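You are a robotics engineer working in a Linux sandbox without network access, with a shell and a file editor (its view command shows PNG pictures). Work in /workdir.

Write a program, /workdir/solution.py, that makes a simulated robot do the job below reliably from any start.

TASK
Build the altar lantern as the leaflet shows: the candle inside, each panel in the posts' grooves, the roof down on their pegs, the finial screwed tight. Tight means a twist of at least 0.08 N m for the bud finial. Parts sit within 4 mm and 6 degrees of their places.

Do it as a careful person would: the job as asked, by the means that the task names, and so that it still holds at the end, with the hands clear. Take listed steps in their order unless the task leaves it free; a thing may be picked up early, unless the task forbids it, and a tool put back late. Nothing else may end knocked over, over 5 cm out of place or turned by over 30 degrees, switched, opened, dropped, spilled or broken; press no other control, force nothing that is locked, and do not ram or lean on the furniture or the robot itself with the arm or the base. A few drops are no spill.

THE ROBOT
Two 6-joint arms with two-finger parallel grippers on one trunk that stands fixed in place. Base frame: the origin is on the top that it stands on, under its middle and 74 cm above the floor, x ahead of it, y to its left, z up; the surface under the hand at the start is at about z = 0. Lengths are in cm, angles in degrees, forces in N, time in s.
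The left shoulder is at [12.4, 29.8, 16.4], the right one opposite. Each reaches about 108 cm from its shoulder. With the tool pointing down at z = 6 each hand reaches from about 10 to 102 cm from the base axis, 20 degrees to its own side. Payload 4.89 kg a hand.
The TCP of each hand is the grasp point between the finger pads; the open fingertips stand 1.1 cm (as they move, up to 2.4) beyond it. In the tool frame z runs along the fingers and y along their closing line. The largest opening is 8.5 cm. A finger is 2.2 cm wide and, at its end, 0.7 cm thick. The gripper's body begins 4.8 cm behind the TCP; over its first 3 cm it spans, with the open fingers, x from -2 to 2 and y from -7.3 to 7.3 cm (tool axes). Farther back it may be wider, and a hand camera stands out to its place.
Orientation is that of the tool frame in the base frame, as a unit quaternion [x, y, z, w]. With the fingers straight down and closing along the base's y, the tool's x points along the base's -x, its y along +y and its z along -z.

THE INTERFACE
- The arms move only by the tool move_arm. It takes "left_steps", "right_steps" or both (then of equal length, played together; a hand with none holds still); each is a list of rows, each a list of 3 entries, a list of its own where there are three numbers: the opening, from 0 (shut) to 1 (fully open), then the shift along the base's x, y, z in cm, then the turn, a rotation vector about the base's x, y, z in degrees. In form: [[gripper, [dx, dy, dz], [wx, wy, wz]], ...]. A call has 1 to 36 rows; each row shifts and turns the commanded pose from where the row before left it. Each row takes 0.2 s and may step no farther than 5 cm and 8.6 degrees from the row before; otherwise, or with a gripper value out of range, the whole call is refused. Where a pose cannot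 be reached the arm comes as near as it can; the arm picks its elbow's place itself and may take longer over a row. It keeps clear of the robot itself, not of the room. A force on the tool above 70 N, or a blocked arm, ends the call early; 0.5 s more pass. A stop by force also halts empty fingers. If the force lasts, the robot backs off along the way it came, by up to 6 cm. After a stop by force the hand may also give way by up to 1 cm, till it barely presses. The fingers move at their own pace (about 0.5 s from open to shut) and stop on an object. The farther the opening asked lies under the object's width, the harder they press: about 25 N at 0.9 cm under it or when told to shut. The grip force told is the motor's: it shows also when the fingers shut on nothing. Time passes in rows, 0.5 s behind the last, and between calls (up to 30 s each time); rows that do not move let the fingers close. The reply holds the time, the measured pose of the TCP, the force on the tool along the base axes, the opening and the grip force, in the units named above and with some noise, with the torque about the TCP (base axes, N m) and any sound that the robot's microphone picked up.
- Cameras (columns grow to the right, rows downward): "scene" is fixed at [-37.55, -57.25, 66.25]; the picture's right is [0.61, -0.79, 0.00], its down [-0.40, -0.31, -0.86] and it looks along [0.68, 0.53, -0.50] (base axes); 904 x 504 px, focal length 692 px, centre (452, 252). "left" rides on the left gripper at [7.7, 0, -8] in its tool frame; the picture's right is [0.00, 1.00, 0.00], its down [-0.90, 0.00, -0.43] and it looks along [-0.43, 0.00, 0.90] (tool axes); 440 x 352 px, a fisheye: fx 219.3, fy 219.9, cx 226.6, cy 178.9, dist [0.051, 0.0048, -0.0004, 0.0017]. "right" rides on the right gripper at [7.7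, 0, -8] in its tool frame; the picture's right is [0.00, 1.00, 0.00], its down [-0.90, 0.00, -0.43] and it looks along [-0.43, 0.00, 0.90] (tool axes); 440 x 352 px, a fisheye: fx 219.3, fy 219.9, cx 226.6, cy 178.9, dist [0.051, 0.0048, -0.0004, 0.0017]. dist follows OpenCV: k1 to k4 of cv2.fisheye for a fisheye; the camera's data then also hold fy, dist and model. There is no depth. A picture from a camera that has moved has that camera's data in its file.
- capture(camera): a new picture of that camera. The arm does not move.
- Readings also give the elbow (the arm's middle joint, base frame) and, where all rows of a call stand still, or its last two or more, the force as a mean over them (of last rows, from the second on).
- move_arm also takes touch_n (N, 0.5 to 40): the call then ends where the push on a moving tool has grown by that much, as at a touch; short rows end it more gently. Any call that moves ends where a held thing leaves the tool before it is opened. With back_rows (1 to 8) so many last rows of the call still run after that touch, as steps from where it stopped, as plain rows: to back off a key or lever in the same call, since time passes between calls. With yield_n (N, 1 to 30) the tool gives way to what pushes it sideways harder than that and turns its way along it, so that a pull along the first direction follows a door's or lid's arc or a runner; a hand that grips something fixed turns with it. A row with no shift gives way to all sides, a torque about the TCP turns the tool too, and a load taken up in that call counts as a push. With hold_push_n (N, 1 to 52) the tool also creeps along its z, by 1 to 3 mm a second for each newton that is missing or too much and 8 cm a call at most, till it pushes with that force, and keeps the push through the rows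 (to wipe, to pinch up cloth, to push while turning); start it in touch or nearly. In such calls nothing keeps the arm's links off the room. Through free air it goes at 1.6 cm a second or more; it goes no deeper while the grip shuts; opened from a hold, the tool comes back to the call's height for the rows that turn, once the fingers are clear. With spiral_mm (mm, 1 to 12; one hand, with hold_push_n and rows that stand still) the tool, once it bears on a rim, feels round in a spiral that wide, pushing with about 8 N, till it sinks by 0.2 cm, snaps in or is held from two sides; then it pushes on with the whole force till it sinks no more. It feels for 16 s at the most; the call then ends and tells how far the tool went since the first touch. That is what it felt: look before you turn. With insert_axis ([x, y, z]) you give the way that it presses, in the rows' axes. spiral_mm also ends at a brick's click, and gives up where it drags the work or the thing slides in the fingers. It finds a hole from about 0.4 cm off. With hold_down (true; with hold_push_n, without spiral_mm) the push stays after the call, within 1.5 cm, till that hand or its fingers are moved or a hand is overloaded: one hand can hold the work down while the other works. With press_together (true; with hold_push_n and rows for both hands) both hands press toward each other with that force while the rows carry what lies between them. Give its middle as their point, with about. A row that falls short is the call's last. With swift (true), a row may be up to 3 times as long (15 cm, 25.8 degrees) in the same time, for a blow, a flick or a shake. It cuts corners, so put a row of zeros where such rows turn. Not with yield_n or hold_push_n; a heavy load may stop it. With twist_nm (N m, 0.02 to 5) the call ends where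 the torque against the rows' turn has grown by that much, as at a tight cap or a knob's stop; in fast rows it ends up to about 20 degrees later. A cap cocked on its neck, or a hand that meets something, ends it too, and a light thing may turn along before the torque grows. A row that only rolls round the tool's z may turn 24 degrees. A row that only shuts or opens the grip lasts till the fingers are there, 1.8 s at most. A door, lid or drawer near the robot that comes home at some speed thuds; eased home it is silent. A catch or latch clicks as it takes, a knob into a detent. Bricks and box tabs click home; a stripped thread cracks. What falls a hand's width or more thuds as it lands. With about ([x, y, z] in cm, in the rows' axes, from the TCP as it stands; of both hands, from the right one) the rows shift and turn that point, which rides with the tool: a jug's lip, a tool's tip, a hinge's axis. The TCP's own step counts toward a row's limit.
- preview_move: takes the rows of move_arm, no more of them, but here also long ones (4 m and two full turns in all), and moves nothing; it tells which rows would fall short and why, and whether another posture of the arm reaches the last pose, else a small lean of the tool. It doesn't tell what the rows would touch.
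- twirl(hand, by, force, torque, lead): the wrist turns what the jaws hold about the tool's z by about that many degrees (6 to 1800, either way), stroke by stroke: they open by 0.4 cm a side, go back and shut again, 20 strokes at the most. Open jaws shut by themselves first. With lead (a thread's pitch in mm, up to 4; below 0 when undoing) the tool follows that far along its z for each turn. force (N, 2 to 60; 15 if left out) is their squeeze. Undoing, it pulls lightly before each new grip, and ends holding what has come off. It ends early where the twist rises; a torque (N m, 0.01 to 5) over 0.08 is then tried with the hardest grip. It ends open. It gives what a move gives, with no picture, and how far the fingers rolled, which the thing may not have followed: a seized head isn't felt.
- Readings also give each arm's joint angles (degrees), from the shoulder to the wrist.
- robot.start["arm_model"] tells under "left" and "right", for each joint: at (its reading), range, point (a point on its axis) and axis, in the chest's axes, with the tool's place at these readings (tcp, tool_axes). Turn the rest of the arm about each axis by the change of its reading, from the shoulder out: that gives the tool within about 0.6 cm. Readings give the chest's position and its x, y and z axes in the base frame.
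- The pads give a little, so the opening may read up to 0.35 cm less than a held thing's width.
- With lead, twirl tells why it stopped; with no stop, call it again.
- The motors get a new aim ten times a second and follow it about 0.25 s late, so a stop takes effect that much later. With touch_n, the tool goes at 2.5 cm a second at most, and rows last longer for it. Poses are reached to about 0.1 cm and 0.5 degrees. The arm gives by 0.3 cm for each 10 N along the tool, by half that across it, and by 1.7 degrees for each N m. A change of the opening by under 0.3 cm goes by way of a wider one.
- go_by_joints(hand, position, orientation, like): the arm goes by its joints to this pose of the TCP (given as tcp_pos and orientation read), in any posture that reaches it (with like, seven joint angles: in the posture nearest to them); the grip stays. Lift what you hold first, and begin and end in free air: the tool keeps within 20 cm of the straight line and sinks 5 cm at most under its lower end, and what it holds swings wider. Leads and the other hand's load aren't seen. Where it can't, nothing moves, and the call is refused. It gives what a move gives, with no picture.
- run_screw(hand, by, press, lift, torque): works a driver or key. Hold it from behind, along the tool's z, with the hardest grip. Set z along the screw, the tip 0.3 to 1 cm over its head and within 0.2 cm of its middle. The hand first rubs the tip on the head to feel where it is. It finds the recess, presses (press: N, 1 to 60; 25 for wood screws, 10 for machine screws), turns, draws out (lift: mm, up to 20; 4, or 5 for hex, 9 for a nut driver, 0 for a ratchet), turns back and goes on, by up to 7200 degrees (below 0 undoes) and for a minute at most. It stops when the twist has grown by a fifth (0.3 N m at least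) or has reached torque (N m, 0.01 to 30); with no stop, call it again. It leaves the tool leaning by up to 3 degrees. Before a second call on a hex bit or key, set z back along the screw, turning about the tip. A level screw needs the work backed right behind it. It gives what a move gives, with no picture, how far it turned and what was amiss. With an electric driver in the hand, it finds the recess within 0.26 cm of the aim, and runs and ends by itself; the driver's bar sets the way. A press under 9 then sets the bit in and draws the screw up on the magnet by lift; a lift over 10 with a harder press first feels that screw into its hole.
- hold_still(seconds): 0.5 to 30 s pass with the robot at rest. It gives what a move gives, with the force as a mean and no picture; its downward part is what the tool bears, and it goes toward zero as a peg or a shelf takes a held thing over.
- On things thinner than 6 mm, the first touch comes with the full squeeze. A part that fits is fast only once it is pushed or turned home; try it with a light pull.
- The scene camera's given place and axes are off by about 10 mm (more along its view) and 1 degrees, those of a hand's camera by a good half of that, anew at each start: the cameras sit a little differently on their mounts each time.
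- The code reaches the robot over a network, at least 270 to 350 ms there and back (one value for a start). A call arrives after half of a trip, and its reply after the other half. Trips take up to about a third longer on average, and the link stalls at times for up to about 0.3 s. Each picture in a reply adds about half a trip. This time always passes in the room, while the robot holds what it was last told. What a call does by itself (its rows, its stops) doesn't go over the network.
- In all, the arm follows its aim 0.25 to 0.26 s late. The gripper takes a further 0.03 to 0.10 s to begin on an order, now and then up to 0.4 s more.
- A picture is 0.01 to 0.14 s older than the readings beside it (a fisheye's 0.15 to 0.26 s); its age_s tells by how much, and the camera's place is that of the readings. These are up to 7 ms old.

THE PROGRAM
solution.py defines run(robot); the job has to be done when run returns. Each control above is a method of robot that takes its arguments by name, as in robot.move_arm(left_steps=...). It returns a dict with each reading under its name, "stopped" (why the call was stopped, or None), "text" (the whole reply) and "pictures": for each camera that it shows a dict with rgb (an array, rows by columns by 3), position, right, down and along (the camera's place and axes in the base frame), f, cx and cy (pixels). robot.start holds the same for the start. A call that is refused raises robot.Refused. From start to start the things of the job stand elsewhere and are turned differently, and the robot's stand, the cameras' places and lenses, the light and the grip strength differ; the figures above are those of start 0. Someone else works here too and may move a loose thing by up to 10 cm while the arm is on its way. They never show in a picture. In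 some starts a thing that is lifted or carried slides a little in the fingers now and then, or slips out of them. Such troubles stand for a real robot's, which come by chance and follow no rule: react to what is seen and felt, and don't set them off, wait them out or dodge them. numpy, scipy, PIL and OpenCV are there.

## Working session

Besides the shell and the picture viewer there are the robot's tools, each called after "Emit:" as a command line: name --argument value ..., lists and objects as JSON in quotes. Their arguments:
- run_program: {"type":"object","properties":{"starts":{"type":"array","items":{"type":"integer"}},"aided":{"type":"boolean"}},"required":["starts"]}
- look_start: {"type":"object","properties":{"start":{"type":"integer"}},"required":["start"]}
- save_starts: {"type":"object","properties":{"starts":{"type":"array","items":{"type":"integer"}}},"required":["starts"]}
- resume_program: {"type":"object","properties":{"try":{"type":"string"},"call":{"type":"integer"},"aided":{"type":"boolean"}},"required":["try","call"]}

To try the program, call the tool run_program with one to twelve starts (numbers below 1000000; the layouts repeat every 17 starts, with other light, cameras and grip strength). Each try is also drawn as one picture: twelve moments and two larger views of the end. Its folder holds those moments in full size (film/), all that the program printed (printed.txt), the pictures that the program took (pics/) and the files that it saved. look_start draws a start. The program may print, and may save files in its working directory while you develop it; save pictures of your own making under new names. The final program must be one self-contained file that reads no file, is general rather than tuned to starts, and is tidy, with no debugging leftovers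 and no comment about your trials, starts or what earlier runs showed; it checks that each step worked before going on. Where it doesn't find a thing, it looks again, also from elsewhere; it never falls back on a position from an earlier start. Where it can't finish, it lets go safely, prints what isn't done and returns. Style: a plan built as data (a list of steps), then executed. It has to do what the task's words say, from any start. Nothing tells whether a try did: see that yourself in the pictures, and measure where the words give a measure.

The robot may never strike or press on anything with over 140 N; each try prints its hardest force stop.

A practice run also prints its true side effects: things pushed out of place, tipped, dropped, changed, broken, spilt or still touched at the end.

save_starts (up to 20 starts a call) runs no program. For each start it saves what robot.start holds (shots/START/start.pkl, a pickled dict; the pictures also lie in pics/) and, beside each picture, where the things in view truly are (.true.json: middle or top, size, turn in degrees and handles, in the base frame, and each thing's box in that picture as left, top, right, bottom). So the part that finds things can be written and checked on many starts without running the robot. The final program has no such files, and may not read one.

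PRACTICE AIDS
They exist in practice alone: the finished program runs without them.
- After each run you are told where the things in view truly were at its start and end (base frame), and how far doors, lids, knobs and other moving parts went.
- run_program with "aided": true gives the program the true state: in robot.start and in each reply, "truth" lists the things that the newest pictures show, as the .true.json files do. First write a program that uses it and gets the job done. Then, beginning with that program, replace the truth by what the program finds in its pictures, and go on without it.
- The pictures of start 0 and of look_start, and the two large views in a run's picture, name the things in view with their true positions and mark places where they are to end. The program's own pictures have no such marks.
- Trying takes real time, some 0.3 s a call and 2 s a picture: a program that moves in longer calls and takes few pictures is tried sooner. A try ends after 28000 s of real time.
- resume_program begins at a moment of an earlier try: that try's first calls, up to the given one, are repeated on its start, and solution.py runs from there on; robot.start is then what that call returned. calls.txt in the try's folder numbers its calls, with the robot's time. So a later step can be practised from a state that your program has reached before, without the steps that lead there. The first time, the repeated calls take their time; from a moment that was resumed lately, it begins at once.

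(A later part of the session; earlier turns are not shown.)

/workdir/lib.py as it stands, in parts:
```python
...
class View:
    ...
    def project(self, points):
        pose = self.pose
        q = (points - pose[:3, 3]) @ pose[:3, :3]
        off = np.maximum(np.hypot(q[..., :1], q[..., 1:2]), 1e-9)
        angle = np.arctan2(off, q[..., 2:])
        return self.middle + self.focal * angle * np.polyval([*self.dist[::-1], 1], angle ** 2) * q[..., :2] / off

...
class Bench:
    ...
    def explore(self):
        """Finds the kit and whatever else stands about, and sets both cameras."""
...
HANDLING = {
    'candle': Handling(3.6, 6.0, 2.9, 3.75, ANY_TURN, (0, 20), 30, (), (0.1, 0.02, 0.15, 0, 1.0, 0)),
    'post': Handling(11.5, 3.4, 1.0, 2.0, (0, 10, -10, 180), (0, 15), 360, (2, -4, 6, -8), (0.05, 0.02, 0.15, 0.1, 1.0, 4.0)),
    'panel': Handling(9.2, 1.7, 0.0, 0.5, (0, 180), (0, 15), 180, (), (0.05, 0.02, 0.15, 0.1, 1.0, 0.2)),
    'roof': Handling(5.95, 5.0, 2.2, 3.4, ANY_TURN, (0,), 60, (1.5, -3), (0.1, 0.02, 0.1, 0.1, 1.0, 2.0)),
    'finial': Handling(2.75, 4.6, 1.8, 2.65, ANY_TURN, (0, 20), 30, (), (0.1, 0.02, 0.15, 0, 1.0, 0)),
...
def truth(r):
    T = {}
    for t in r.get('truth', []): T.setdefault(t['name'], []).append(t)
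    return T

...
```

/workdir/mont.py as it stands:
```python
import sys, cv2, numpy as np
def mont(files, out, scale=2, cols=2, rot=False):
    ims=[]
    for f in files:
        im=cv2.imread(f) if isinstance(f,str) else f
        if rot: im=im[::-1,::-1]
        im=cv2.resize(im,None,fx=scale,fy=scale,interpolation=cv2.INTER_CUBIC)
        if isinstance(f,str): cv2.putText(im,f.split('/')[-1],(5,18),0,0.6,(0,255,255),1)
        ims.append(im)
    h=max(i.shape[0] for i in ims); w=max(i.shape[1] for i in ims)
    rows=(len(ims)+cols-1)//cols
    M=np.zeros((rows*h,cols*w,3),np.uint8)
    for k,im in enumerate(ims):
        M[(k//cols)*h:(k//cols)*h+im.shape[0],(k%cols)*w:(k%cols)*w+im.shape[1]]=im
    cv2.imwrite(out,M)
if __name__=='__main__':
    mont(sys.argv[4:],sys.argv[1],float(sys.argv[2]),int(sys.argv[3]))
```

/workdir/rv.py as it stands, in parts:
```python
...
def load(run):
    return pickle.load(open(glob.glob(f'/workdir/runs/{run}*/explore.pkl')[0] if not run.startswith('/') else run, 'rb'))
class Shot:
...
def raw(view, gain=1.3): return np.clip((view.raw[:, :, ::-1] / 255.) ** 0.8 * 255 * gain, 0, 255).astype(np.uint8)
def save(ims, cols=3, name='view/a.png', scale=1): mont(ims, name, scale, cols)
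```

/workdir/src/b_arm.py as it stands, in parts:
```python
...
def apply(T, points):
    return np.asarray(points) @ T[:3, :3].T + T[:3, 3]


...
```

View /workdir/view/a.png

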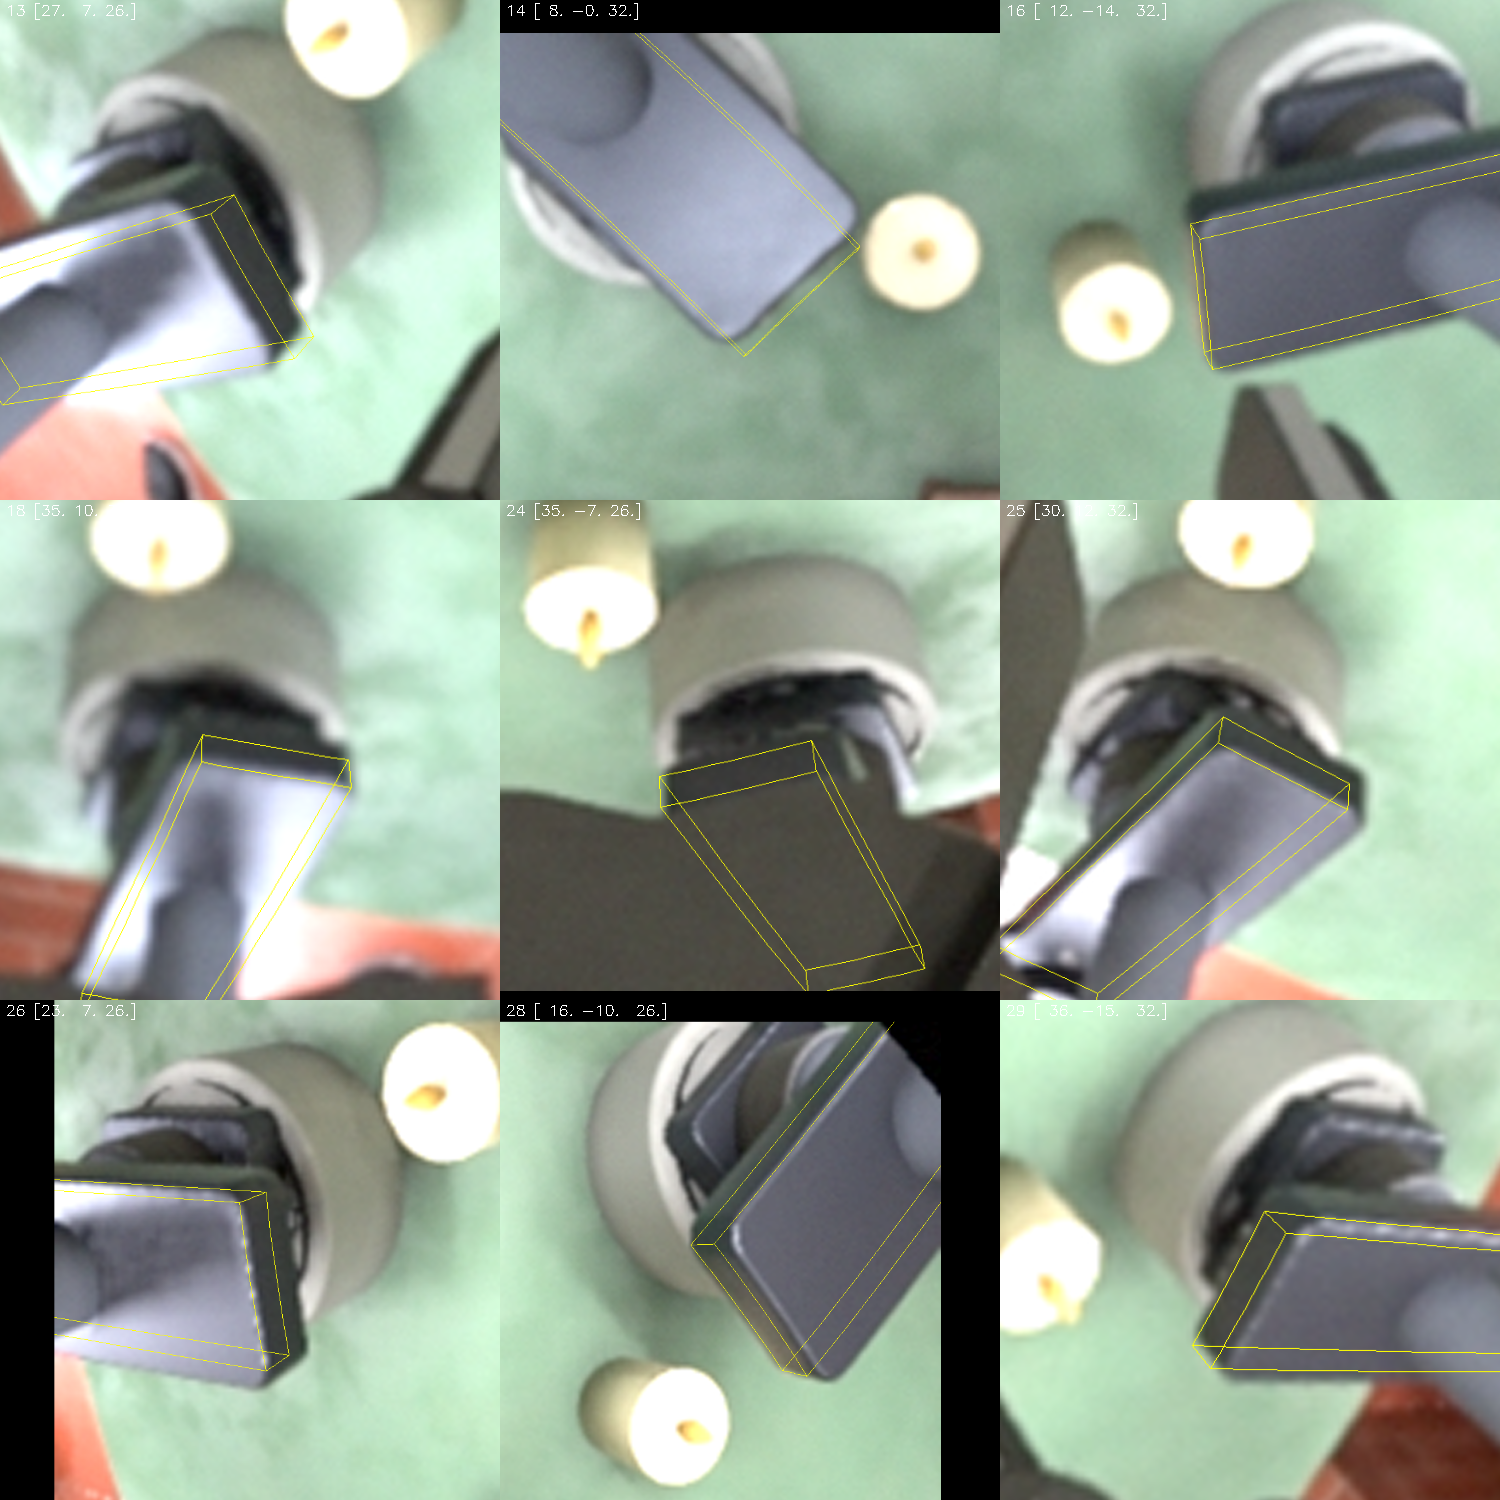

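```bash
cd /workdir; grep -n "STEP panel 3" runs/020_start50/log.txt; sed -n '/STEP panel 3/,$p' runs/020_start50/log.txt | cut -c1-260; cat runs/020_start50/printed.txt; tail -5 runs/020_start50/calls.txt | cut -c1-300
```

```text
479:STEP panel 3 cpu 66
STEP panel 3 cpu 66
grasps [('r', 0, 0, 180, 3.0), ('r', 180, 0, 0, 3.0), ('r', 180, 0, 180, 3.0)] 14
approach right (0, 0, 180) room 2.9 0.5
   preview every row is in reach
   [694] r 11r  pose=[40.82 36.06 14.86 -2.75 -0.11] miss=[0.68 1.56 0.56] F=[-0.1  0.7  0.4] w=1.69 g=0.1  
   look #56
sight panel rack 0.82 512 [ 0.01 -0.    0.    0.    0.   -0.02]
   [696] r 2r {'touch_n': 6} pose=[40.79 35.92 14.51 -2.75 -0.11] miss=[0.63 1.28 0.03] F=[-0.4  0.1  0.3] w=1.69 g=0.0  
   [697] r 2r {'touch_n': 6} pose=[40.81 35.91 14.23 -2.75 -0.11] miss=[1.04 1.33 0.25] F=[-0.2 -1.2  0.2] w=1.69 g=0.1  
   [698] r 2r {'touch_n': 6} pose=[40.75 35.81 13.9  -2.75 -0.11] miss=[0.81 0.4  0.08] F=[ 0.2 -0.5 -0.7] w=1.69 g=0.0  
   [699] r 2r {'touch_n': 6} pose=[40.72 35.92 13.6  -2.75 -0.11] miss=[0.4  0.77 0.03] F=[1.4 1.1 0.9] w=1.69 g=0.0  
   [702] r 7r {'touch_n': 6} pose=[40.6  35.85 10.31 -2.75 -0.11] miss=[-0.8   0.07 -0.87] F=[-0.6  0.5 -0.1] w=1.69 g=0.0  
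   [703] r 2r {'touch_n': 6} pose=[40.78 35.9  10.11 -2.75 -0.11] miss=[-0.63  0.16 -1.09] F=[-0.2 -0.1 -0.8] w=1.69 g=0.1  
   [704] r 2r {'touch_n': 6} pose=[40.8  35.91  9.97 -2.75 -0.11] miss=[-0.3   0.25 -0.79] F=[-0.3 -0.2  0. ] w=1.69 g=0.1  
   [705] r 2r {'touch_n': 6} pose=[40.82 35.82  9.79 -2.75 -0.11] miss=[ 0.19 -0.58 -0.74] F=[-0.3  0.3  0.2] w=1.69 g=0.0  
   [706] r 2r {'touch_n': 6} pose=[40.79 35.93  9.56 -2.75 -0.11] miss=[ 0.34 -0.13 -1.14] F=[-0.1  0.3 -0.3] w=1.69 g=0.2  
   [708] r 2r  pose=[40.79 35.93  9.57 -2.75 -0.11] miss=[ 0.34 -0.13 -1.04] F=[-1.   0.1  0.1] w=0.49 g=29.4  
   [710] r 7r  pose=[40.78 35.93 12.61 -2.75 -0.11] miss=[ 0.24 -0.13 -0.64] F=[-0.1 -0.4  0.2] w=0.32 g=26.7  
travel right [31.33 12.43 24.56 41.57  0.  ] room 0.5
   [714] r 12r  pose=[31.38 12.51 24.57 41.69 -0.13] miss=[0.51 0.78 0.1 ] F=[ 0.3  0.5 -0.5] w=0.32 g=27.0  
   look #57
held panel [0.32 0.25 0.23 0.17 0.19 0.18] foot [0. 0. 0.] turn [0. 0. 0.]
sight base 0.85 781 [ 0.02 -0.    0.    0.    0.    0.05]
PROBE panel [0. 0. 0.]
   [717] r 3r {'touch_n': 6} pose=[31.33 12.38 24.04 41.69 -0.13] miss=[-0.18  0.17 -0.71] F=[-0.4 -0.2 -0.8] w=0.32 g=26.6  
   [718] r 3r {'touch_n': 6} pose=[31.39 12.39 23.64 41.69 -0.13] miss=[-0.09  0.11 -0.44] F=[-0.7  0.6 -0.2] w=0.32 g=26.7  
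   [720] r 3r {'touch_n': 6} pose=[31.39 12.33 23.15 41.69 -0.13] miss=[-0.12 -0.56 -0.94] F=[0.1 0.7 0. ] w=0.31 g=26.5  
   [721] r 2r {'touch_n': 6} pose=[31.36 12.43 22.84 41.69 -0.13] miss=[-0.46 -0.11 -0.14] F=[-1.2 -0.3 -0.1] w=0.31 g=26.5  
   [724] r 12r {'touch_n': 4} pose=[31.3  12.39 21.44 41.69 -0.13] miss=[-1.06 -0.51 -0.84] F=[ 0.4  0.7 -0.3] w=0.31 g=26.8  
ENTRY False foot mm [-0.76  0.56 90.8 ]
   [727] r 28r {'touch_n': 5} pose=[31.45 12.35 18.48 41.69 -0.13] miss=[ 0.44 -0.91 66.36] F=[0.7 1.  0.3] w=0.0 g=26.0 stopped in row 10 (right hand): the held thing left the tool; the commanded pose is now the measured one 
CRASH Traceback (most recent call last):
  File "solution.py", line 1343, in run
    log('STEP', step.name, 'cpu %.0f' % (time.process_time() - t0)); step.action(b, step)
                                                                     ~~~~~~~~~~~^^^^^^^^^
  File "solution.py", line 1255, in mount
    self.insert(part, seat, grasp)
    ~~~~~~~~~~~^^^^^^^^^^^^^^^^^^^
  File "solution.py", line 1228, in insert
    if self.feel_in(arm, part, seated, seat.entry):
       ~~~~~~~~~~~~^^^^^^^^^^^^^^^^^^^^^^^^^^^^^^^
  File "solution.py", line 1207, in feel_in
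    touched = arm.lower(height() + 0.6, 0.35, 5)
  File "solution.py", line 319, in lower
    return self.send([(-UP * distance / count, STILL[1])] * count, touch_n=touch)
           ~~~~~~~~~^^^^^^^^^^^^^^^^^^^^^^^^^^^^^^^^^^^^^^^^^^^^^^^^^^^^^^^^^^^^^
  File "solution.py", line 281, in send
    raise Slipped('it slipped out of the fingers')
<run_path>.Slipped: it slipped out of the fingers

LOST AT [31.4  12.37  9.32]
   [728] r 2r  pose=[31.44 12.35 18.47 41.69 -0.13] miss=[-0.1  0.  -0.1] F=[ 0.7  0.1 -0.3] w=5.0 g=0.2  
   [732] r 12r  pose=[31.41 12.4  28.48 41.69 -0.13] miss=[-0.4  0.5 -0. ] F=[ 0.   0.8 -0.5] w=5.0 g=0.0  
   preview every row is in reach
   [737] r 22r  pose=[  34.     22.41   29.89 -104.79   -0.  ] miss=[-0.84  0.16 -0.19] F=[ 0.2  0.1 -0.3] w=5.0 g=0.1  
   look #58
   preview every row is in reach
   [741] r 10r  pose=[ 24.03  19.75  29.87 -44.92   0.21] miss=[-0.26  0.43 -0.39] F=[-0.4  0.4  0. ] w=5.0 g=0.0  
   look #59
   preview every row is in reach
   [746] r 14r  pose=[24.05  4.95 29.85 45.03  0.15] miss=[-0.06 -0.75 -0.59] F=[ 0.4 -0.5  0.8] w=5.0 g=0.1  
   look #60
   preview every row is in reach
   [750] r 14r  pose=[ 38.59   5.05  29.83 135.08   0.17] miss=[-1.47  0.25 -0.79] F=[-0.4  0.8  0.5] w=5.0 g=0.2  
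   look #61
381 745.7 s move_arm
382 746.0 s capture
383 746.6 s preview_move
384 750.3 s move_arm
385 750.6 s capture
```

View /workdir/runs/020_start50/film.png

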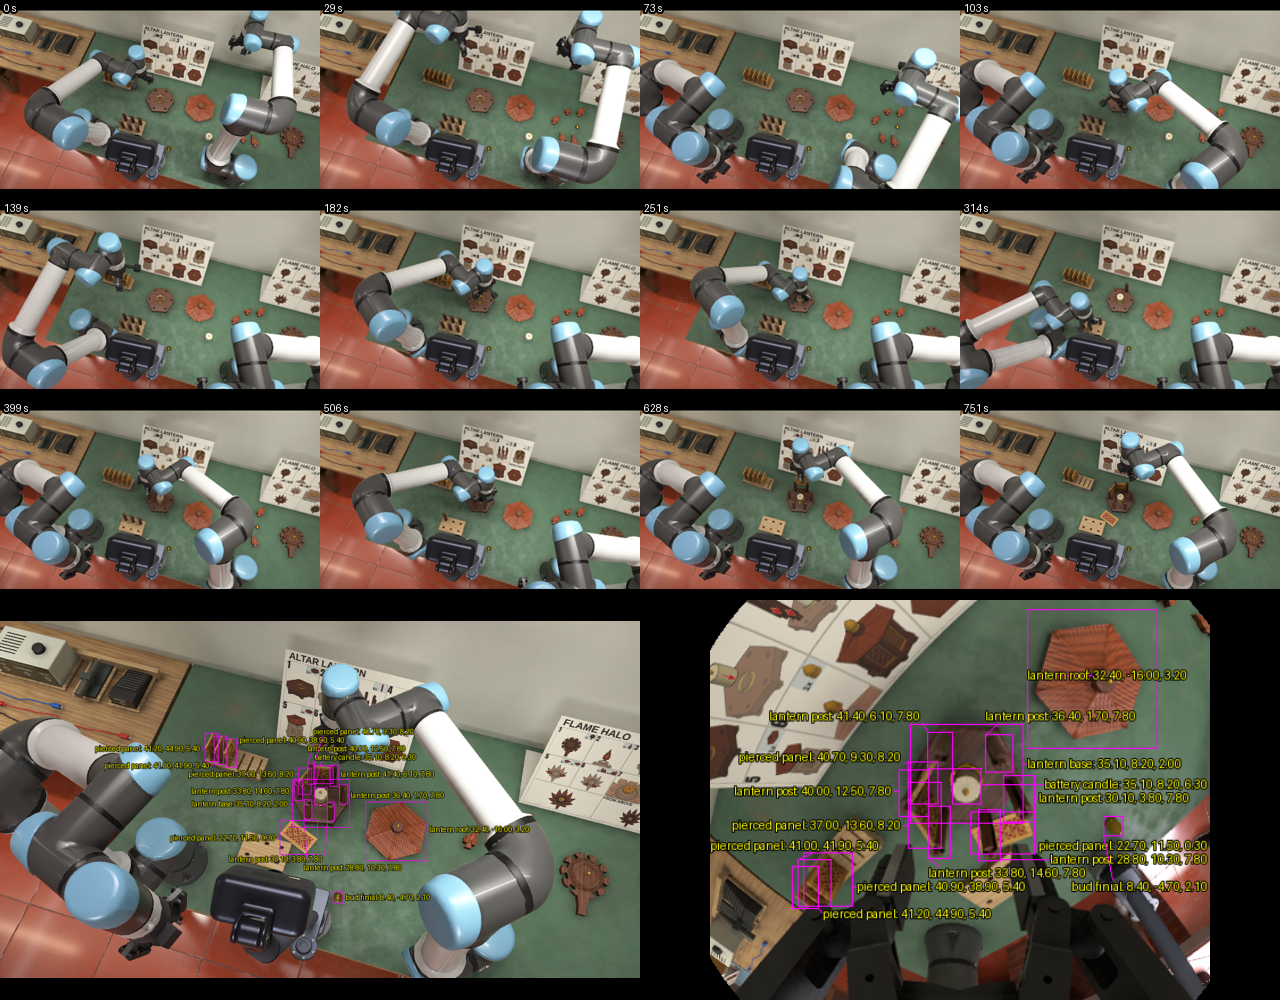

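```bash
cd /workdir; cat > t11.py <<'E'
from rv import *
O=load('020_start50')
ims=[]
for i in (54,56,57,58,59,60):
    S=Shot(O[i]); ims.append(cv2.resize(raw(S.view,1.6),None,fx=1.5,fy=1.5,interpolation=cv2.INTER_CUBIC))
    print(i,[(t['centre'],t.get('yaw'),t.get('size')) for t in S.truth['pierced panel']])
print(Shot(O[57]).truth['pierced panel'])
save(ims,3)
E
OMP_NUM_THREADS=1 python t11.py
```

```text
54 [([41.2, 44.9, 5.4], -3.0, [5.8, 0.5, 10.0]), ([41.0, 41.9, 5.4], -3.0, [5.8, 0.5, 10.0]), ([40.9, 38.9, 5.4], -3.0, [5.8, 0.5, 10.0]), ([40.7, 35.9, 5.4], -3.0, [5.8, 0.5, 10.0]), ([37.0, 13.5, 20.2], -18.0, [5.8, 0.5, 10.0]), ([40.7, 9.2, 8.2], 102.0, [5.8, 0.5, 10.0])]
56 [([41.2, 44.9, 5.4], -3.0, [5.8, 0.5, 10.0]), ([41.0, 41.9, 5.4], -3.0, [5.8, 0.5, 10.0]), ([40.9, 38.9, 5.4], -3.0, [5.8, 0.5, 10.0]), ([40.7, 35.9, 5.4], -3.0, [5.8, 0.5, 10.0]), ([36.8, 13.6, 8.2], -19.0, [5.8, 0.5, 10.0]), ([40.7, 9.3, 8.2], 102.0, [5.8, 0.5, 10.0])]
57 [([41.2, 44.9, 5.4], -3.0, [5.8, 0.5, 10.0]), ([41.0, 41.9, 5.4], -3.0, [5.8, 0.5, 10.0]), ([40.9, 38.9, 5.4], -3.0, [5.8, 0.5, 10.0]), ([30.9, 12.9, 17.4], 42.0, [5.8, 0.5, 10.0]), ([36.9, 13.6, 8.2], -18.0, [5.8, 0.5, 10.0]), ([40.7, 9.3, 8.2], 102.0, [5.8, 0.5, 10.0])]
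58 [([41.2, 44.9, 5.4], -3.0, [5.8, 0.5, 10.0]), ([41.0, 41.9, 5.4], -3.0, [5.8, 0.5, 10.0]), ([40.9, 38.9, 5.4], -3.0, [5.8, 0.5, 10.0]), ([22.7, 11.5, 0.3], 158.0, [5.8, 0.5, 10.0]), ([37.0, 13.6, 8.2], -19.0, [5.8, 0.5, 10.0]), ([40.7, 9.3, 8.2], 101.0, [5.8, 0.5, 10.0])]
59 [([41.2, 44.9, 5.4], -3.0, [5.8, 0.5, 10.0]), ([41.0, 41.9, 5.4], -3.0, [5.8, 0.5, 10.0]), ([40.9, 38.9, 5.4], -3.0, [5.8, 0.5, 10.0]), ([22.7, 11.5, 0.3], 158.0, [5.8, 0.5, 10.0]), ([37.0, 13.6, 8.2], -19.0, [5.8, 0.5, 10.0]), ([40.7, 9.3, 8.2], 101.0, [5.8, 0.5, 10.0])]
60 [([41.2, 44.9, 5.4], -3.0, [5.8, 0.5, 10.0]), ([41.0, 41.9, 5.4], -3.0, [5.8, 0.5, 10.0]), ([40.9, 38.9, 5.4], -3.0, [5.8, 0.5, 10.0]), ([22.7, 11.5, 0.3], 158.0, [5.8, 0.5, 10.0]), ([37.0, 13.6, 8.2], -19.0, [5.8, 0.5, 10.0]), ([40.7, 9.3, 8.2], 101.0, [5.8, 0.5, 10.0])]
[{'name': 'pierced panel', 'centre': [41.2, 44.9, 5.4], 'size': [5.8, 0.5, 10.0], 'yaw': -3.0, 'tilt': 0, 'foot_top_z': [0.4, 10.4]}, {'name': 'pierced panel', 'centre': [41.0, 41.9, 5.4], 'size': [5.8, 0.5, 10.0], 'yaw': -3.0, 'tilt': 0, 'foot_top_z': [0.4, 10.4]}, {'name': 'pierced panel', 'centre': [40.9, 38.9, 5.4], 'size': [5.8, 0.5, 10.0], 'yaw': -3.0, 'tilt': 0, 'foot_top_z': [0.4, 10.4]}, {'name': 'pierced panel', 'centre': [30.9, 12.9, 17.4], 'size': [5.8, 0.5, 10.0], 'yaw': 42.0, 'tilt': 7, 'foot_top_z': [12.4, 22.4]}, {'name': 'pierced panel', 'centre': [36.9, 13.6, 8.2], 'size': [5.8, 0.5, 10.0], 'yaw': -18.0, 'tilt': 1, 'foot_top_z': [3.2, 13.2]}, {'name': 'pierced panel', 'centre': [40.7, 9.3, 8.2], 'size': [5.8, 0.5, 10.0], 'yaw': 102.0, 'tilt': 0, 'foot_top_z': [3.2, 13.2]}]
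```

View /workdir/view/a.png

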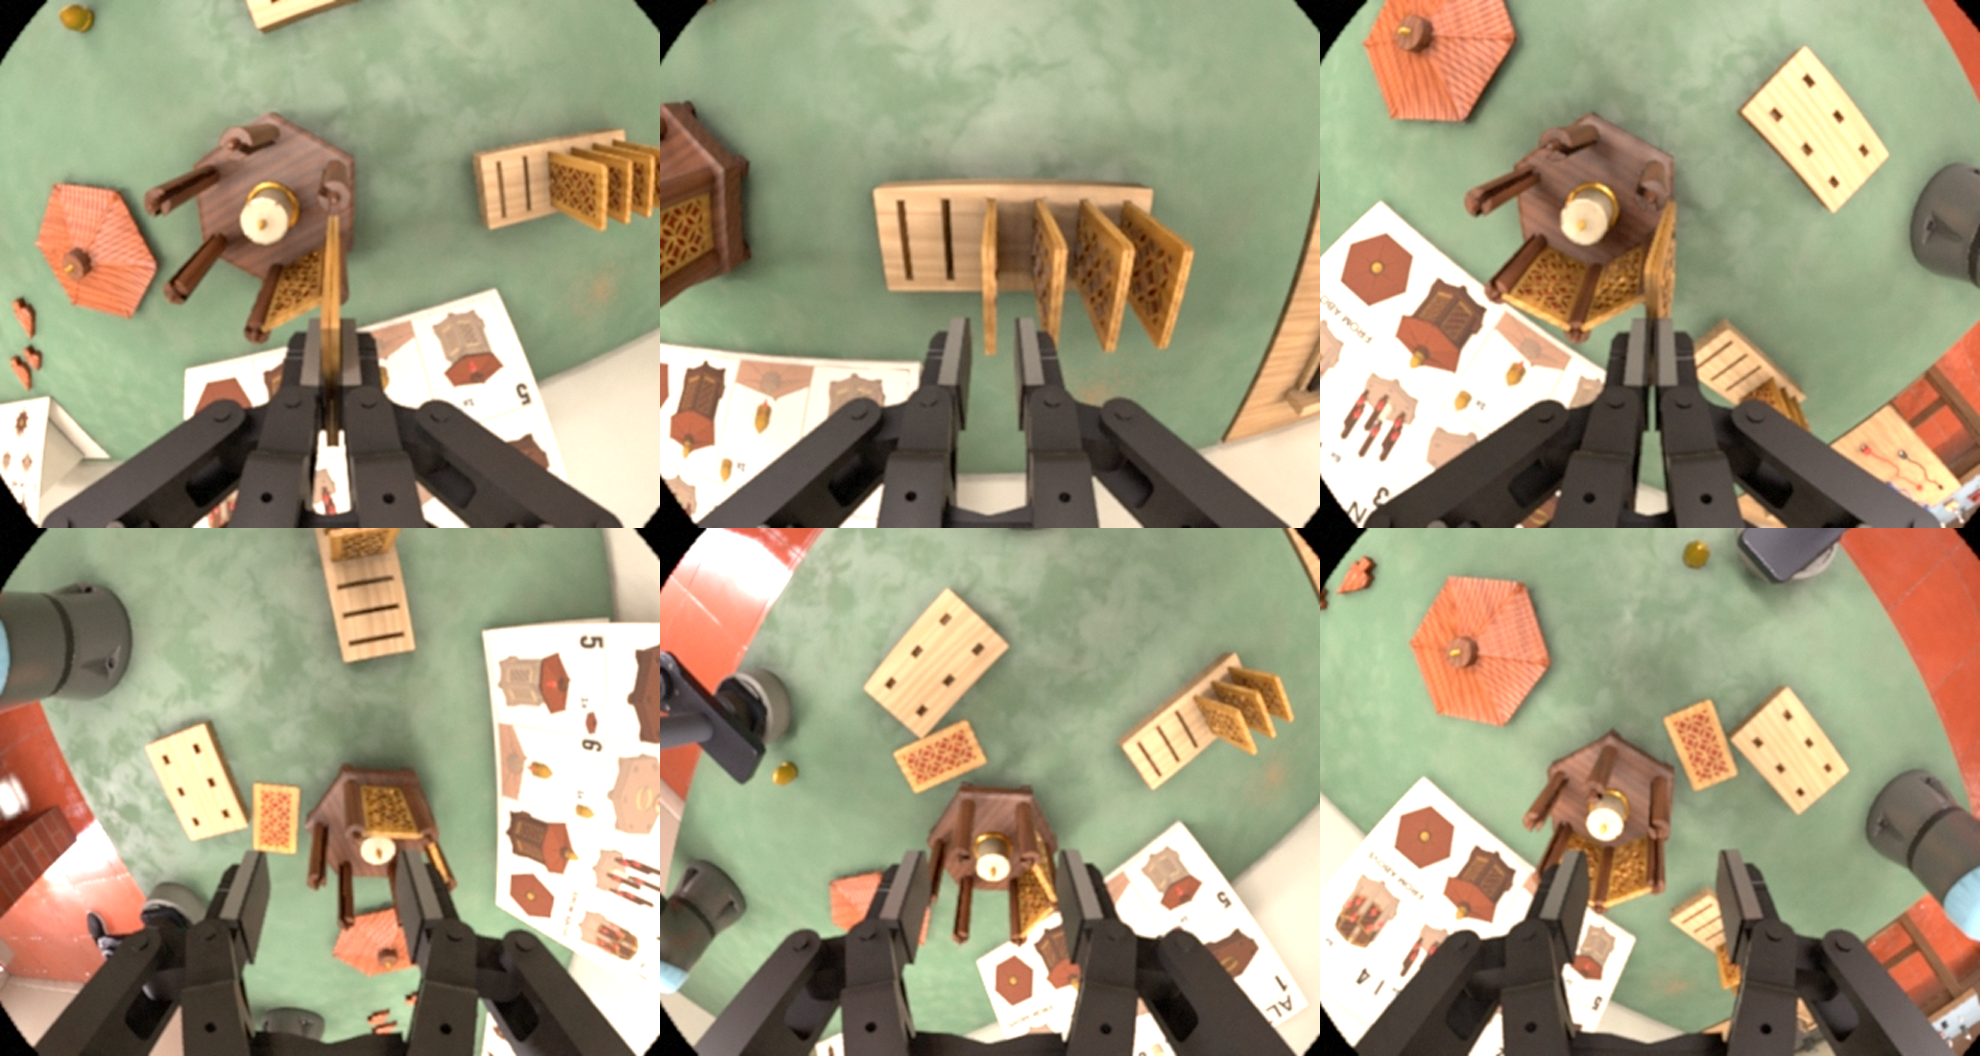

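```bash
cd /workdir; grep -B14 "CRASH" runs/016_start242/log.txt | cut -c1-250 | tail -12; echo; grep -n "STEP" runs/016_start242/log.txt | tail -2; echo; grep -n "held" runs/019_start41/log.txt | cut -c1-200| tail -8; cat > t12.py <<'E'
from rv import *
import glob,os
for d in sorted(glob.glob('runs/01[6-9]_*')+glob.glob('runs/02*')):
    if not os.path.exists(d+'/explore.pkl'): continue
    out=[]
    try: O=pickle.load(open(d+'/explore.pkl','rb'))
    except Exception as e: continue
    for i,o in enumerate(O):
        h=[(k,l) for k,l,c in o['parts'] if c=='hand']
        if not h or not o['truth']: continue
        k,l=h[0]; name={'post':'lantern post','panel':'pierced panel','candle':'battery candle','roof':'lantern roof','finial':'bud finial'}[k]
        T=[t for t in o['truth'] if t['name']==name]
        if not T: continue
        t=min(T,key=lambda t:np.linalg.norm(np.array(t['centre'])-o['tool'][:3,3]+[0,0,5]))
        slide=o['tool'][2,3]-HANDLING[k].height-t['foot_top_z'][0]
        if abs(slide)>0.25 and k!='roof' or k=='roof' and abs(slide)>0.3 or t['tilt']>2: out.append((i,k,round(slide,2),t['tilt'],o['width']))
    print(d,len(O),out)
E
OMP_NUM_THREADS=1 python t12.py
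```

```text
390:held panel 0.80 54 foot [-0.03  0.   -0.  ] turn [ 0.   -0.12  0.01]
405:held panel 0.79 54 foot [-0.03 -0.01 -0.  ] turn [ 0.02 -0.13  0.  ]
417:held panel 0.79 55 foot [0.01 0.   0.01] turn [0.   0.09 0.01]
434:held panel 0.75 54 foot [ 0.04 -0.    0.02] turn [ 0.02  0.24 -0.01]
447:held panel 0.86 53 foot [-0.05  0.   -0.01] turn [-0.01 -0.24  0.01]
460:held panel 0.67 52 foot [ 0.07  0.01 -0.  ] turn [-0.    0.37  0.04]
472:held panel 0.85 54 foot [-0.04 -0.01  0.  ] turn [ 0.01 -0.21 -0.06]
486:held panel 0.81 54 foot [-0.01 -0.    0.  ] turn [ 0.   -0.02 -0.02]Traceback (most recent call last):
  File "/workdir/t12.py", line 9, in <module>
    h=[(k,l) for k,l,c in o['parts'] if c=='hand']
                          ~^^^^^^^^^
KeyError: 'parts'
```

```bash
cd /workdir; sed -i "s/        h=\[/        if 'parts' not in o: continue\n        h=[/" t12.py; OMP_NUM_THREADS=1 python t12.py; ls runs/016_start242; grep -n -B12 "left the tool" runs/016_start242/*.txt runs/01[0-7]*/log.txt | cut -c1-260 | tail -30
```

```text
runs/016_start208 106 []
runs/016_start225 106 []
runs/016_start242 68 []
runs/017_start255 18 []
runs/017_start268 28 []
runs/017_start270 28 []
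runs/018_start0 50 []
runs/018_start1 50 []
runs/018_start4 50 []
runs/018_start5 44 []
runs/018_start6 50 [(37, 'candle', np.float64(0.38), 1, 3.79)]
runs/019_start34 82 []
runs/019_start35 77 []
runs/019_start37 80 []
runs/019_start39 78 []
runs/019_start40 78 []
runs/019_start41 62 [(52, 'panel', np.float64(1.16), 0, 0.49), (53, 'panel', np.float64(1.22), 0, 0.49), (54, 'panel', np.float64(1.1), 0, 0.49), (55, 'panel', np.float64(1.18), 0, 0.49), (56, 'panel', np.float64(1.13), 0, 0.49), (57, 'panel', np.float64(1.13), 0, 0.49), (58, 'panel', np.float64(1.14), 0, 0.49), (59, 'panel', np.float64(1.11), 0, 0.49), (60, 'panel', np.float64(1.11), 0, 0.49), (61, 'panel', np.float64(1.09), 0, 0.49)]
runs/020_start242 77 [(67, 'panel', np.float64(0.65), 0, 0.5)]
runs/020_start36 76 []
runs/020_start41 78 []
runs/020_start42 78 [(62, 'panel', np.float64(2.72), 0, 0.48)]
runs/020_start43 77 []
runs/020_start44 84 []
runs/020_start45 30 []
runs/020_start46 78 []
runs/020_start47 78 []
runs/020_start48 77 [(31, 'candle', np.float64(0.32), 1, 3.73)]
runs/020_start49 82 []
runs/020_start50 62 [(57, 'panel', np.float64(2.97), 7, 0.32)]
calls.txt
explore.pkl
film
film.png
log.txt
pics
printed.txt
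solution.py
runs/016_start242/log.txt-351-   [447] l 7r  pose=[39.17 28.81 12.66 -0.52  0.08] miss=[0.68 0.22 0.42] F=[0.3 0.2 0. ] w=0.5 g=36.8  
runs/016_start242/log.txt:352:   [449] l 8r  pose=[39.19 28.75 24.04 -0.52  0.31] miss=[  0.88  -0.38 -15.78] F=[ 0.3  0.6 -0.8] w=0.0 g=32.3 stopped in row 8 (left hand): the held thing left the tool; the commanded pose is now the measured one 
--
runs/014_start157/log.txt-22-      settle [  0.58  -0.17 -23.22] [-0.22  0.13  0.04]
runs/014_start157/log.txt-23-   [26] r 2r  pose=[ 22.83 -26.58   5.08  89.96   0.22] miss=[-0.92  0.12 39.4 ] F=[0.1 0.1 0.1] w=4.6 g=0.0  ["right hand out of reach, approached as far as the arm can: row 1 (row 1: the arm would meet the robot's body; short by 
runs/014_start157/log.txt-24-      settle [  0.68  -0.17 -23.32] [-0.22  0.3   0.04]
runs/014_start157/log.txt-25-   [27] r 2r  pose=[ 22.83 -26.58   5.08  89.96   0.22] miss=[-1.4   0.24 55.73] F=[-0.3  0.6 -0.4] w=4.6 g=0.1  ["right hand out of reach, approached as far as the arm can: row 1 (row 1: the arm would meet the robot's body; short 
runs/014_start157/log.txt-26-      settle [  0.68  -0.17 -23.32] [-0.22  0.3   0.04]
runs/014_start157/log.txt-27-   [28] r 2r  pose=[ 22.83 -26.58   5.07  89.96   0.22] miss=[-1.88  0.36 71.95] F=[0.  0.3 0.2] w=4.6 g=0.1  ["right hand out of reach, approached as far as the arm can: row 1 (row 1: the arm would meet the robot's body; short by 
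runs/014_start157/log.txt-28-      settle [  0.68  -0.17 -23.22] [-0.22  0.13  0.04]
runs/014_start157/log.txt-29-   [29] r 2r  pose=[ 22.83 -26.58   5.08  89.96   0.22] miss=[-2.36  0.48 88.31] F=[0.4 0.6 0.1] w=4.6 g=0.0  ["right hand out of reach, approached as far as the arm can: row 1 (row 1: the arm would meet the robot's body; short by 
runs/014_start157/log.txt-30-      settle [  0.68  -0.17 -23.32] [-0.22  0.13  0.04]
runs/014_start157/log.txt-31-   [30] r 2r  pose=[ 22.83 -26.58   5.08  89.96   0.22] miss=[ -2.83   0.59 104.64] F=[-0.1  0.7  0.3] w=4.6 g=0.1  ["right hand out of reach, approached as far as the arm can: row 1 (row 1: the arm would meet the robot's body; sho
runs/014_start157/log.txt-32-      settle [  0.68  -0.17 -23.32] [-0.22  0.13  0.04]
runs/014_start157/log.txt-33-   [31] r 2r  pose=[ 22.82 -26.6    5.14  89.96   0.22] miss=[ -2.93   0.39 105.24] F=[-0.4  0.   2.2] w=1.95 g=2.5  
runs/014_start157/log.txt:34:   [33] r 6r  pose=[ 22.86 -26.59   6.64  89.97   0.22] miss=[-2.59  0.57 20.22] F=[0.2 0.1 0.3] w=1.79 g=0.0 stopped in row 3 (right hand): the held thing left the tool; the commanded pose is now the measured one 
--
runs/016_start242/log.txt-340-   [438] l 2r  pose=[39.19 28.83  9.72 -0.52  0.08] miss=[ 0.8  -0.02  1.03] F=[ 0.  -0.1 -0.6] w=1.67 g=0.0  
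runs/016_start242/log.txt-341-      settle [-0.33 -0.31 -1.21] [0.2  0.08 0.12]
runs/016_start242/log.txt-342-   [439] l 2r  pose=[39.19 28.83  9.72 -0.52  0.08] miss=[1.03 0.2  1.03] F=[ 0.2  0.3 -0.3] w=1.67 g=0.1  
runs/016_start242/log.txt-343-      settle [-0.33 -0.31 -1.21] [0.2  0.08 0.12]
runs/016_start242/log.txt-344-   [440] l 2r  pose=[39.08 28.76  9.62 -0.52  0.08] miss=[ 0.17 -0.28  0.03] F=[0.5 0.3 1.2] w=1.67 g=0.0  
runs/016_start242/log.txt-345-      settle [ 0.77  0.39 -0.21] [0.2  0.08 0.12]
runs/016_start242/log.txt-346-   [441] l 2r  pose=[39.18 28.84  9.61 -0.52  0.08] miss=[ 0.63  0.24 -0.07] F=[-0.9  0.4  0.1] w=1.67 g=0.1  
runs/016_start242/log.txt-347-      settle [-0.23 -0.41 -0.11] [0.2  0.08 0.12]
runs/016_start242/log.txt-348-   [443] l 2r  pose=[39.17 28.84  9.61 -0.52  0.08] miss=[ 0.69  0.53 -0.07] F=[ 0.6 -0.2 -0.4] w=1.67 g=0.1  
runs/016_start242/log.txt-349-      settle [-0.13 -0.41 -0.11] [0.2  0.08 0.12]
runs/016_start242/log.txt-350-   [444] l 2r  pose=[39.19 28.84  9.72 -0.52  0.08] miss=[0.89 0.53 1.03] F=[ 0.9 -0.4  1.7] w=0.5 g=37.1  
runs/016_start242/log.txt-351-   [447] l 7r  pose=[39.17 28.81 12.66 -0.52  0.08] miss=[0.68 0.22 0.42] F=[0.3 0.2 0. ] w=0.5 g=36.8  
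runs/016_start242/log.txt:352:   [449] l 8r  pose=[39.19 28.75 24.04 -0.52  0.31] miss=[  0.88  -0.38 -15.78] F=[ 0.3  0.6 -0.8] w=0.0 g=32.3 stopped in row 8 (left hand): the held thing left the tool; the commanded pose is now the measured one 
```

```bash
cd /workdir; grep -n -B8 -A42 "look #62" runs/020_start42/log.txt | cut -c1-230; echo; grep -n -B5 -A3 "look #67" runs/020_start242/log.txt | cut -c1-230;  grep -n -B5 -A3 "look #52" runs/019_start41/log.txt | cut -c1-230
```

```text
561-   [806] l 2r {'touch_n': 6} pose=[42.06 24.29  9.55 21.09 -0.2 ] miss=[ 1.01 -1.01  0.23] F=[-0.5 -0.1 -0.6] w=1.68 g=0.1  
562-   [808] l 2r {'touch_n': 6} pose=[42.09 24.37  9.65 21.09 -0.2 ] miss=[ 0.87 -0.3   0.83] F=[ 0.5 -0.4  0.2] w=1.68 g=0.0  
563-   [809] l 2r {'touch_n': 6} pose=[42.09 24.37  9.64 21.09 -0.2 ] miss=[0.67 0.25 1.13] F=[-0.1 -0.2  0.3] w=1.68 g=0.0  
564-   [810] l 2r {'touch_n': 6} pose=[42.09 24.37  9.64 21.09 -0.2 ] miss=[0.48 0.8  1.45] F=[-1.  -0.7  0.2] w=1.68 g=0.1  
565-   [812] l 2r  pose=[42.09 24.37  9.64 21.09 -0.2 ] miss=[0.48 0.8  1.45] F=[ 0.6 -0.7  0.6] w=0.48 g=31.0  
566-   [814] l 7r  pose=[42.22 24.33 12.61 21.09 -0.2 ] miss=[1.78 0.4  1.15] F=[-0.3 -0.5  0.3] w=0.48 g=30.8  
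567-travel left [ 25.02  -2.74  24.64 -46.44   0.  ] room 2.8
568-   [819] l 18r  pose=[ 25.03  -2.73  24.82 -46.31  -0.26] miss=[0.1  0.12 1.8 ] F=[ 0.5 -0.6  0.3] w=0.48 g=30.8  
569:   look #62
570-held panel [0.7  0.67 0.72 0.72 0.74 0.73] foot [0.03 0.02 1.68] turn [-0.06  0.2   0.  ]
571-sight base 0.89 820 [ 0.01  0.04  0.    0.    0.   -0.18]
572-PROBE panel [0. 0. 0.]
573-   [821] l 2r {'touch_n': 6} pose=[ 25.15  -2.74  24.7  -46.31  -0.26] miss=[1.13 0.11 0.82] F=[0.9 0.1 0. ] w=0.48 g=30.9  
574-   [822] l 2r {'touch_n': 6} pose=[ 25.05  -2.81  24.66 -46.77  -0.26] miss=[ 0.91 -0.45  1.03] F=[-0.4  0.6 -0.1] w=0.48 g=31.1  
575-   [824] l 2r {'touch_n': 6} pose=[ 25.03  -2.8   24.52 -46.77  -0.26] miss=[ 0.7  -0.76  0.2 ] F=[ 0.1 -0.1  0. ] w=0.36 g=29.6  
576-   [827] l 11r {'touch_n': 4} pose=[ 25.11  -2.77  23.38 -46.77  -0.26] miss=[ 1.5  -0.46  1.32] F=[ 0.9 -0.7  0.5] w=0.36 g=29.9  
577-ENTRY False foot mm [ 0.49  0.34 92.62]
578-   [833] l 29r {'touch_n': 5} pose=[ 25.05  -2.66  15.33 -46.77  -0.06] miss=[ 0.9   0.64 19.44] F=[-0.2 -0.8  1.2] w=0.36 g=29.6 stopped in row 25 (left hand): the force on the tool changed by as much as was asked; the comman
579-   [836] l 11r {'hold_push_n': 8, 'insert_axis': [0, 0, -1]} pose=[ 25.05  -2.68  15.33 -46.77  -0.26] miss=[0.9  0.44 0.  ] F=[-0.8  0.8  8.4] w=0.36 g=29.5  
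580-   [839] l 11r {'hold_push_n': 14, 'insert_axis': [0, 0, -1]} pose=[ 25.04  -2.71  15.33 -46.77  -0.11] miss=[0.8  0.14 0.  ] F=[-0.2  0.6 13.5] w=0.36 g=29.4  
581-HOME True foot mm [-0.14  0.13 12.12]
582-   [841] l 2r  pose=[ 25.03  -2.7   15.33 -46.77  -0.26] miss=[0.7  0.24 0.  ] F=[-0.1 -0.4 -0.1] w=1.68 g=0.0  
583-   [843] l 7r  pose=[ 24.88  -2.65  20.17 -46.77  -0.26] miss=[-0.8   0.74 -3.64] F=[0.1 0.2 0.3] w=1.68 g=0.1  
584-   look #63
585-sight base 0.87 921 [-0.01 -0.01  0.    0.    0.    0.03]
586-INSPECT panel 0.90 47 [-0.05  0.03 -0.09  0.15 -0.16 -0.  ]
587-STEP panel 5 cpu 73
588-grasps [('l', 0, 0, 0, 3.0), ('l', 0, 0, 180, 3.0), ('l', 180, 0, 0, 3.0)] 16
589-approach left (0, 0, 0) room 2.6 2.8
590-   preview every row is in reach
591-   [850] l 14r  pose=[41.16 27.14 14.32 21.56 -0.11] miss=[ 1.37  0.44 -4.84] F=[-0.4 -0.2  0.1] w=1.68 g=0.0  
592-   look #64
593-sight panel rack 0.92 364 [ 0.04  0.02  0.    0.    0.   -0.19]
594-   [852] l 2r {'touch_n': 6} pose=[41.04 27.08 14.12 21.09 -0.11] miss=[ 0.51 -0.25 -0.21] F=[-0.4 -0.6  0. ] w=1.68 g=0.0  
595-   [853] l 2r {'touch_n': 6} pose=[40.94 27.12 13.9  21.09 -0.11] miss=[-0.69 -0.29 -0.69] F=[-0.5  0.  -0.1] w=1.68 g=0.1  
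596-   [854] l 2r {'touch_n': 6} pose=[41.07 27.17 13.73 21.09 -0.13] miss=[-0.4   0.09 -0.91] F=[-0.6  0.1 -0.1] w=1.68 g=0.1  
597-   [856] l 2r {'touch_n': 6} pose=[41.08 27.19 13.64 21.09 -0.11] miss=[-0.27  0.58 -0.81] F=[ 0.1 -0.7 -0.1] w=1.68 g=0.1  
598-   [857] l 2r {'touch_n': 6} pose=[41.08 27.19 13.65 21.09 -0.11] miss=[-0.15  1.02 -0.42] F=[-0.7 -0.2 -1. ] w=1.68 g=0.1  
599-   [858] l 2r {'touch_n': 6} pose=[41.04 27.08 13.62 21.09 -0.11] miss=[-0.44  0.36 -0.36] F=[ 0.4 -0.6  0.7] w=1.68 g=0.0  
600-   [859] l 2r {'touch_n': 6} pose=[41.08 27.18 13.55 21.09 -0.13] miss=[-0.25  0.92 -0.93] F=[-0.8  0.6  0.1] w=1.68 g=0.1  
601-   [862] l 7r {'touch_n': 6} pose=[41.1  27.15 10.4  21.09 -0.11] miss=[-0.05  0.62 -0.93] F=[-0.7 -0.3  0.6] w=1.68 g=0.0  
602-   [863] l 2r {'touch_n': 6} pose=[41.1  27.14 10.32 21.09 -0.11] miss=[0.23 0.64 0.27] F=[ 0.3  0.2 -0.1] w=1.68 g=0.2  
603-   [864] l 2r {'touch_n': 6} pose=[41.   27.12 10.   21.09 -0.13] miss=[-0.5   0.48 -0.53] F=[-0.7  0.1 -1.3] w=1.68 g=0.1  
604-   [866] l 2r {'touch_n': 6} pose=[41.01 27.12  9.81 21.09 -0.13] miss=[-0.93  0.37 -0.43] F=[ 0.7  1.5 -0.6] w=1.68 g=0.0  
605-   [867] l 2r {'touch_n': 6} pose=[41.04 27.22  9.57 21.09 -0.11] miss=[-1.07  1.25 -0.73] F=[-0.9  0.8 -0.6] w=1.68 g=0.1  
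606-   [868] l 2r {'touch_n': 6} pose=[41.01 27.12  9.57 21.09 -0.11] miss=[-1.58  0.93 -0.97] F=[-0.3  0.8  0.1] w=1.68 g=0.1  
607-   [870] l 2r {'touch_n': 6} pose=[41.11 27.08  9.59 21.09 -0.11] miss=[-1.03  0.41 -1.01] F=[-0.9 -0.3  0. ] w=1.68 g=0.1  
608-   [871] l 2r {'touch_n': 6} pose=[41.11 27.08  9.59 21.09 -0.11] miss=[-0.67 -0.03 -1.09] F=[ 0.  -0.6 -0.4] w=1.68 g=0.0  
609-   [872] l 2r  pose=[41.01 27.12  9.59 21.09 -0.11] miss=[-1.67  0.37 -1.09] F=[ 0.5 -0.1  0.1] w=0.48 g=31.9  
610-   [875] l 7r  pose=[41.11 27.14 12.64 21.09 -0.13] miss=[-0.67  0.57 -0.59] F=[-0.1 -0.5 -0.8] w=0.48 g=31.0  
611-travel left [30.51 -4.36 24.59 13.41  0.  ] room 2.8

604-   [867] l 2r {'touch_n': 6} pose=[39.17 34.86  9.65  0.46  0.11] miss=[-0.75  0.4   0.76] F=[-0.2 -0.4 -0.1] w=1.68 g=0.0  
605-   [868] l 2r  pose=[39.15 34.85  9.55  0.46  0.11] miss=[-0.95  0.3  -0.24] F=[-0.7 -0.4  0.5] w=0.5 g=36.7  
606-   [871] l 7r  pose=[39.18 34.86 12.57  0.46  0.11] miss=[-0.65  0.4  -0.04] F=[ 0.  -0.2 -0.1] w=0.5 g=36.8  
607-travel left [  42.92   -3.99   24.65 -120.03    0.  ] room 2.8
608-   [877] l 25r  pose=[  42.91   -3.96   24.85 -120.15   -0.06] miss=[-0.1   0.26  2.  ] F=[-0.2  0.2  0.4] w=0.5 g=37.2  
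609:   look #67
610-held panel [0.81 0.81 0.8  0.76 0.66 0.65] foot [-0.02 -0.01  0.59] turn [ 0.01 -0.13 -0.04]
611-sight base 0.82 860 [-0.05 -0.05  0.    0.    0.    0.02]
612-PROBE panel [0. 0. 0.]
352-   [535] l 2r {'touch_n': 6} pose=[34.   10.2   9.58 -5.39 -0.12] miss=[ 1.29 -0.74 -1.06] F=[ 0.1  0.3 -0.1] w=1.68 g=0.0  
353-   [537] l 2r  pose=[34.   10.2   9.58 -5.39 -0.12] miss=[ 1.29 -0.74 -1.06] F=[ 1.  -0.3  1.3] w=0.49 g=23.8  
354-   [539] l 7r  pose=[33.96 10.21 12.68 -5.39 -0.12] miss=[ 0.89 -0.64 -0.06] F=[ 0.1 -0.1 -0.7] w=0.49 g=24.2  
355-travel left [ 33.69  -2.55  23.98 -90.67   0.  ] room 2.8
356-   [544] l 21r  pose=[ 33.89  -2.55  23.86 -90.97  -0.  ] miss=[ 1.97  0.04 -1.2 ] F=[ 0.5  0.7 -0.1] w=0.49 g=24.4  
357:   look #52
358-held panel 0.89 55 foot [-0.07  0.   -0.  ] turn [-0.   -0.33  0.01]
359-sight base 0.90 798 [-0.08 -0.04  0.    0.    0.    0.04]
360-PROBE panel [0. 0. 0.]
```

```bash
cd /workdir; cat > t11.py <<'E'
from rv import *
ims=[]
for run,i in (('020_start42',60),('020_start42',62),('020_start242',65),('020_start242',67),('019_start41',52),('020_start50',54),('020_start50',57),('020_start47',60),('020_start48',60),('020_start46',62),('020_start43',61),('020_start44',64)):
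    O=load(run)
    while not any(c=='hand' and k=='panel' for k,l,c in O[i]['parts']): i+=1
    S=Shot(O[i]); im=raw(S.view,1.8)[115:335,200:254]
    im=cv2.resize(im,None,fx=3,fy=3,interpolation=cv2.INTER_CUBIC)
    for p in ([-2.88,0,0],[2.88,0,0],[-2.88,0,10],[2.88,0,10]):
        u=S.view.project(apply(S.held.pose,[p]))[0]; y=int((u[1]-115+.5)*3); cv2.line(im,(0,y),(30,y),(0,255,255),1)
    cv2.putText(im,f'{run[9:]} {i}',(2,12),0,0.5,(255,255,0)); ims.append(im)
save(ims,12)
E
OMP_NUM_THREADS=1 python t11.py
```

```text
(no output)
```

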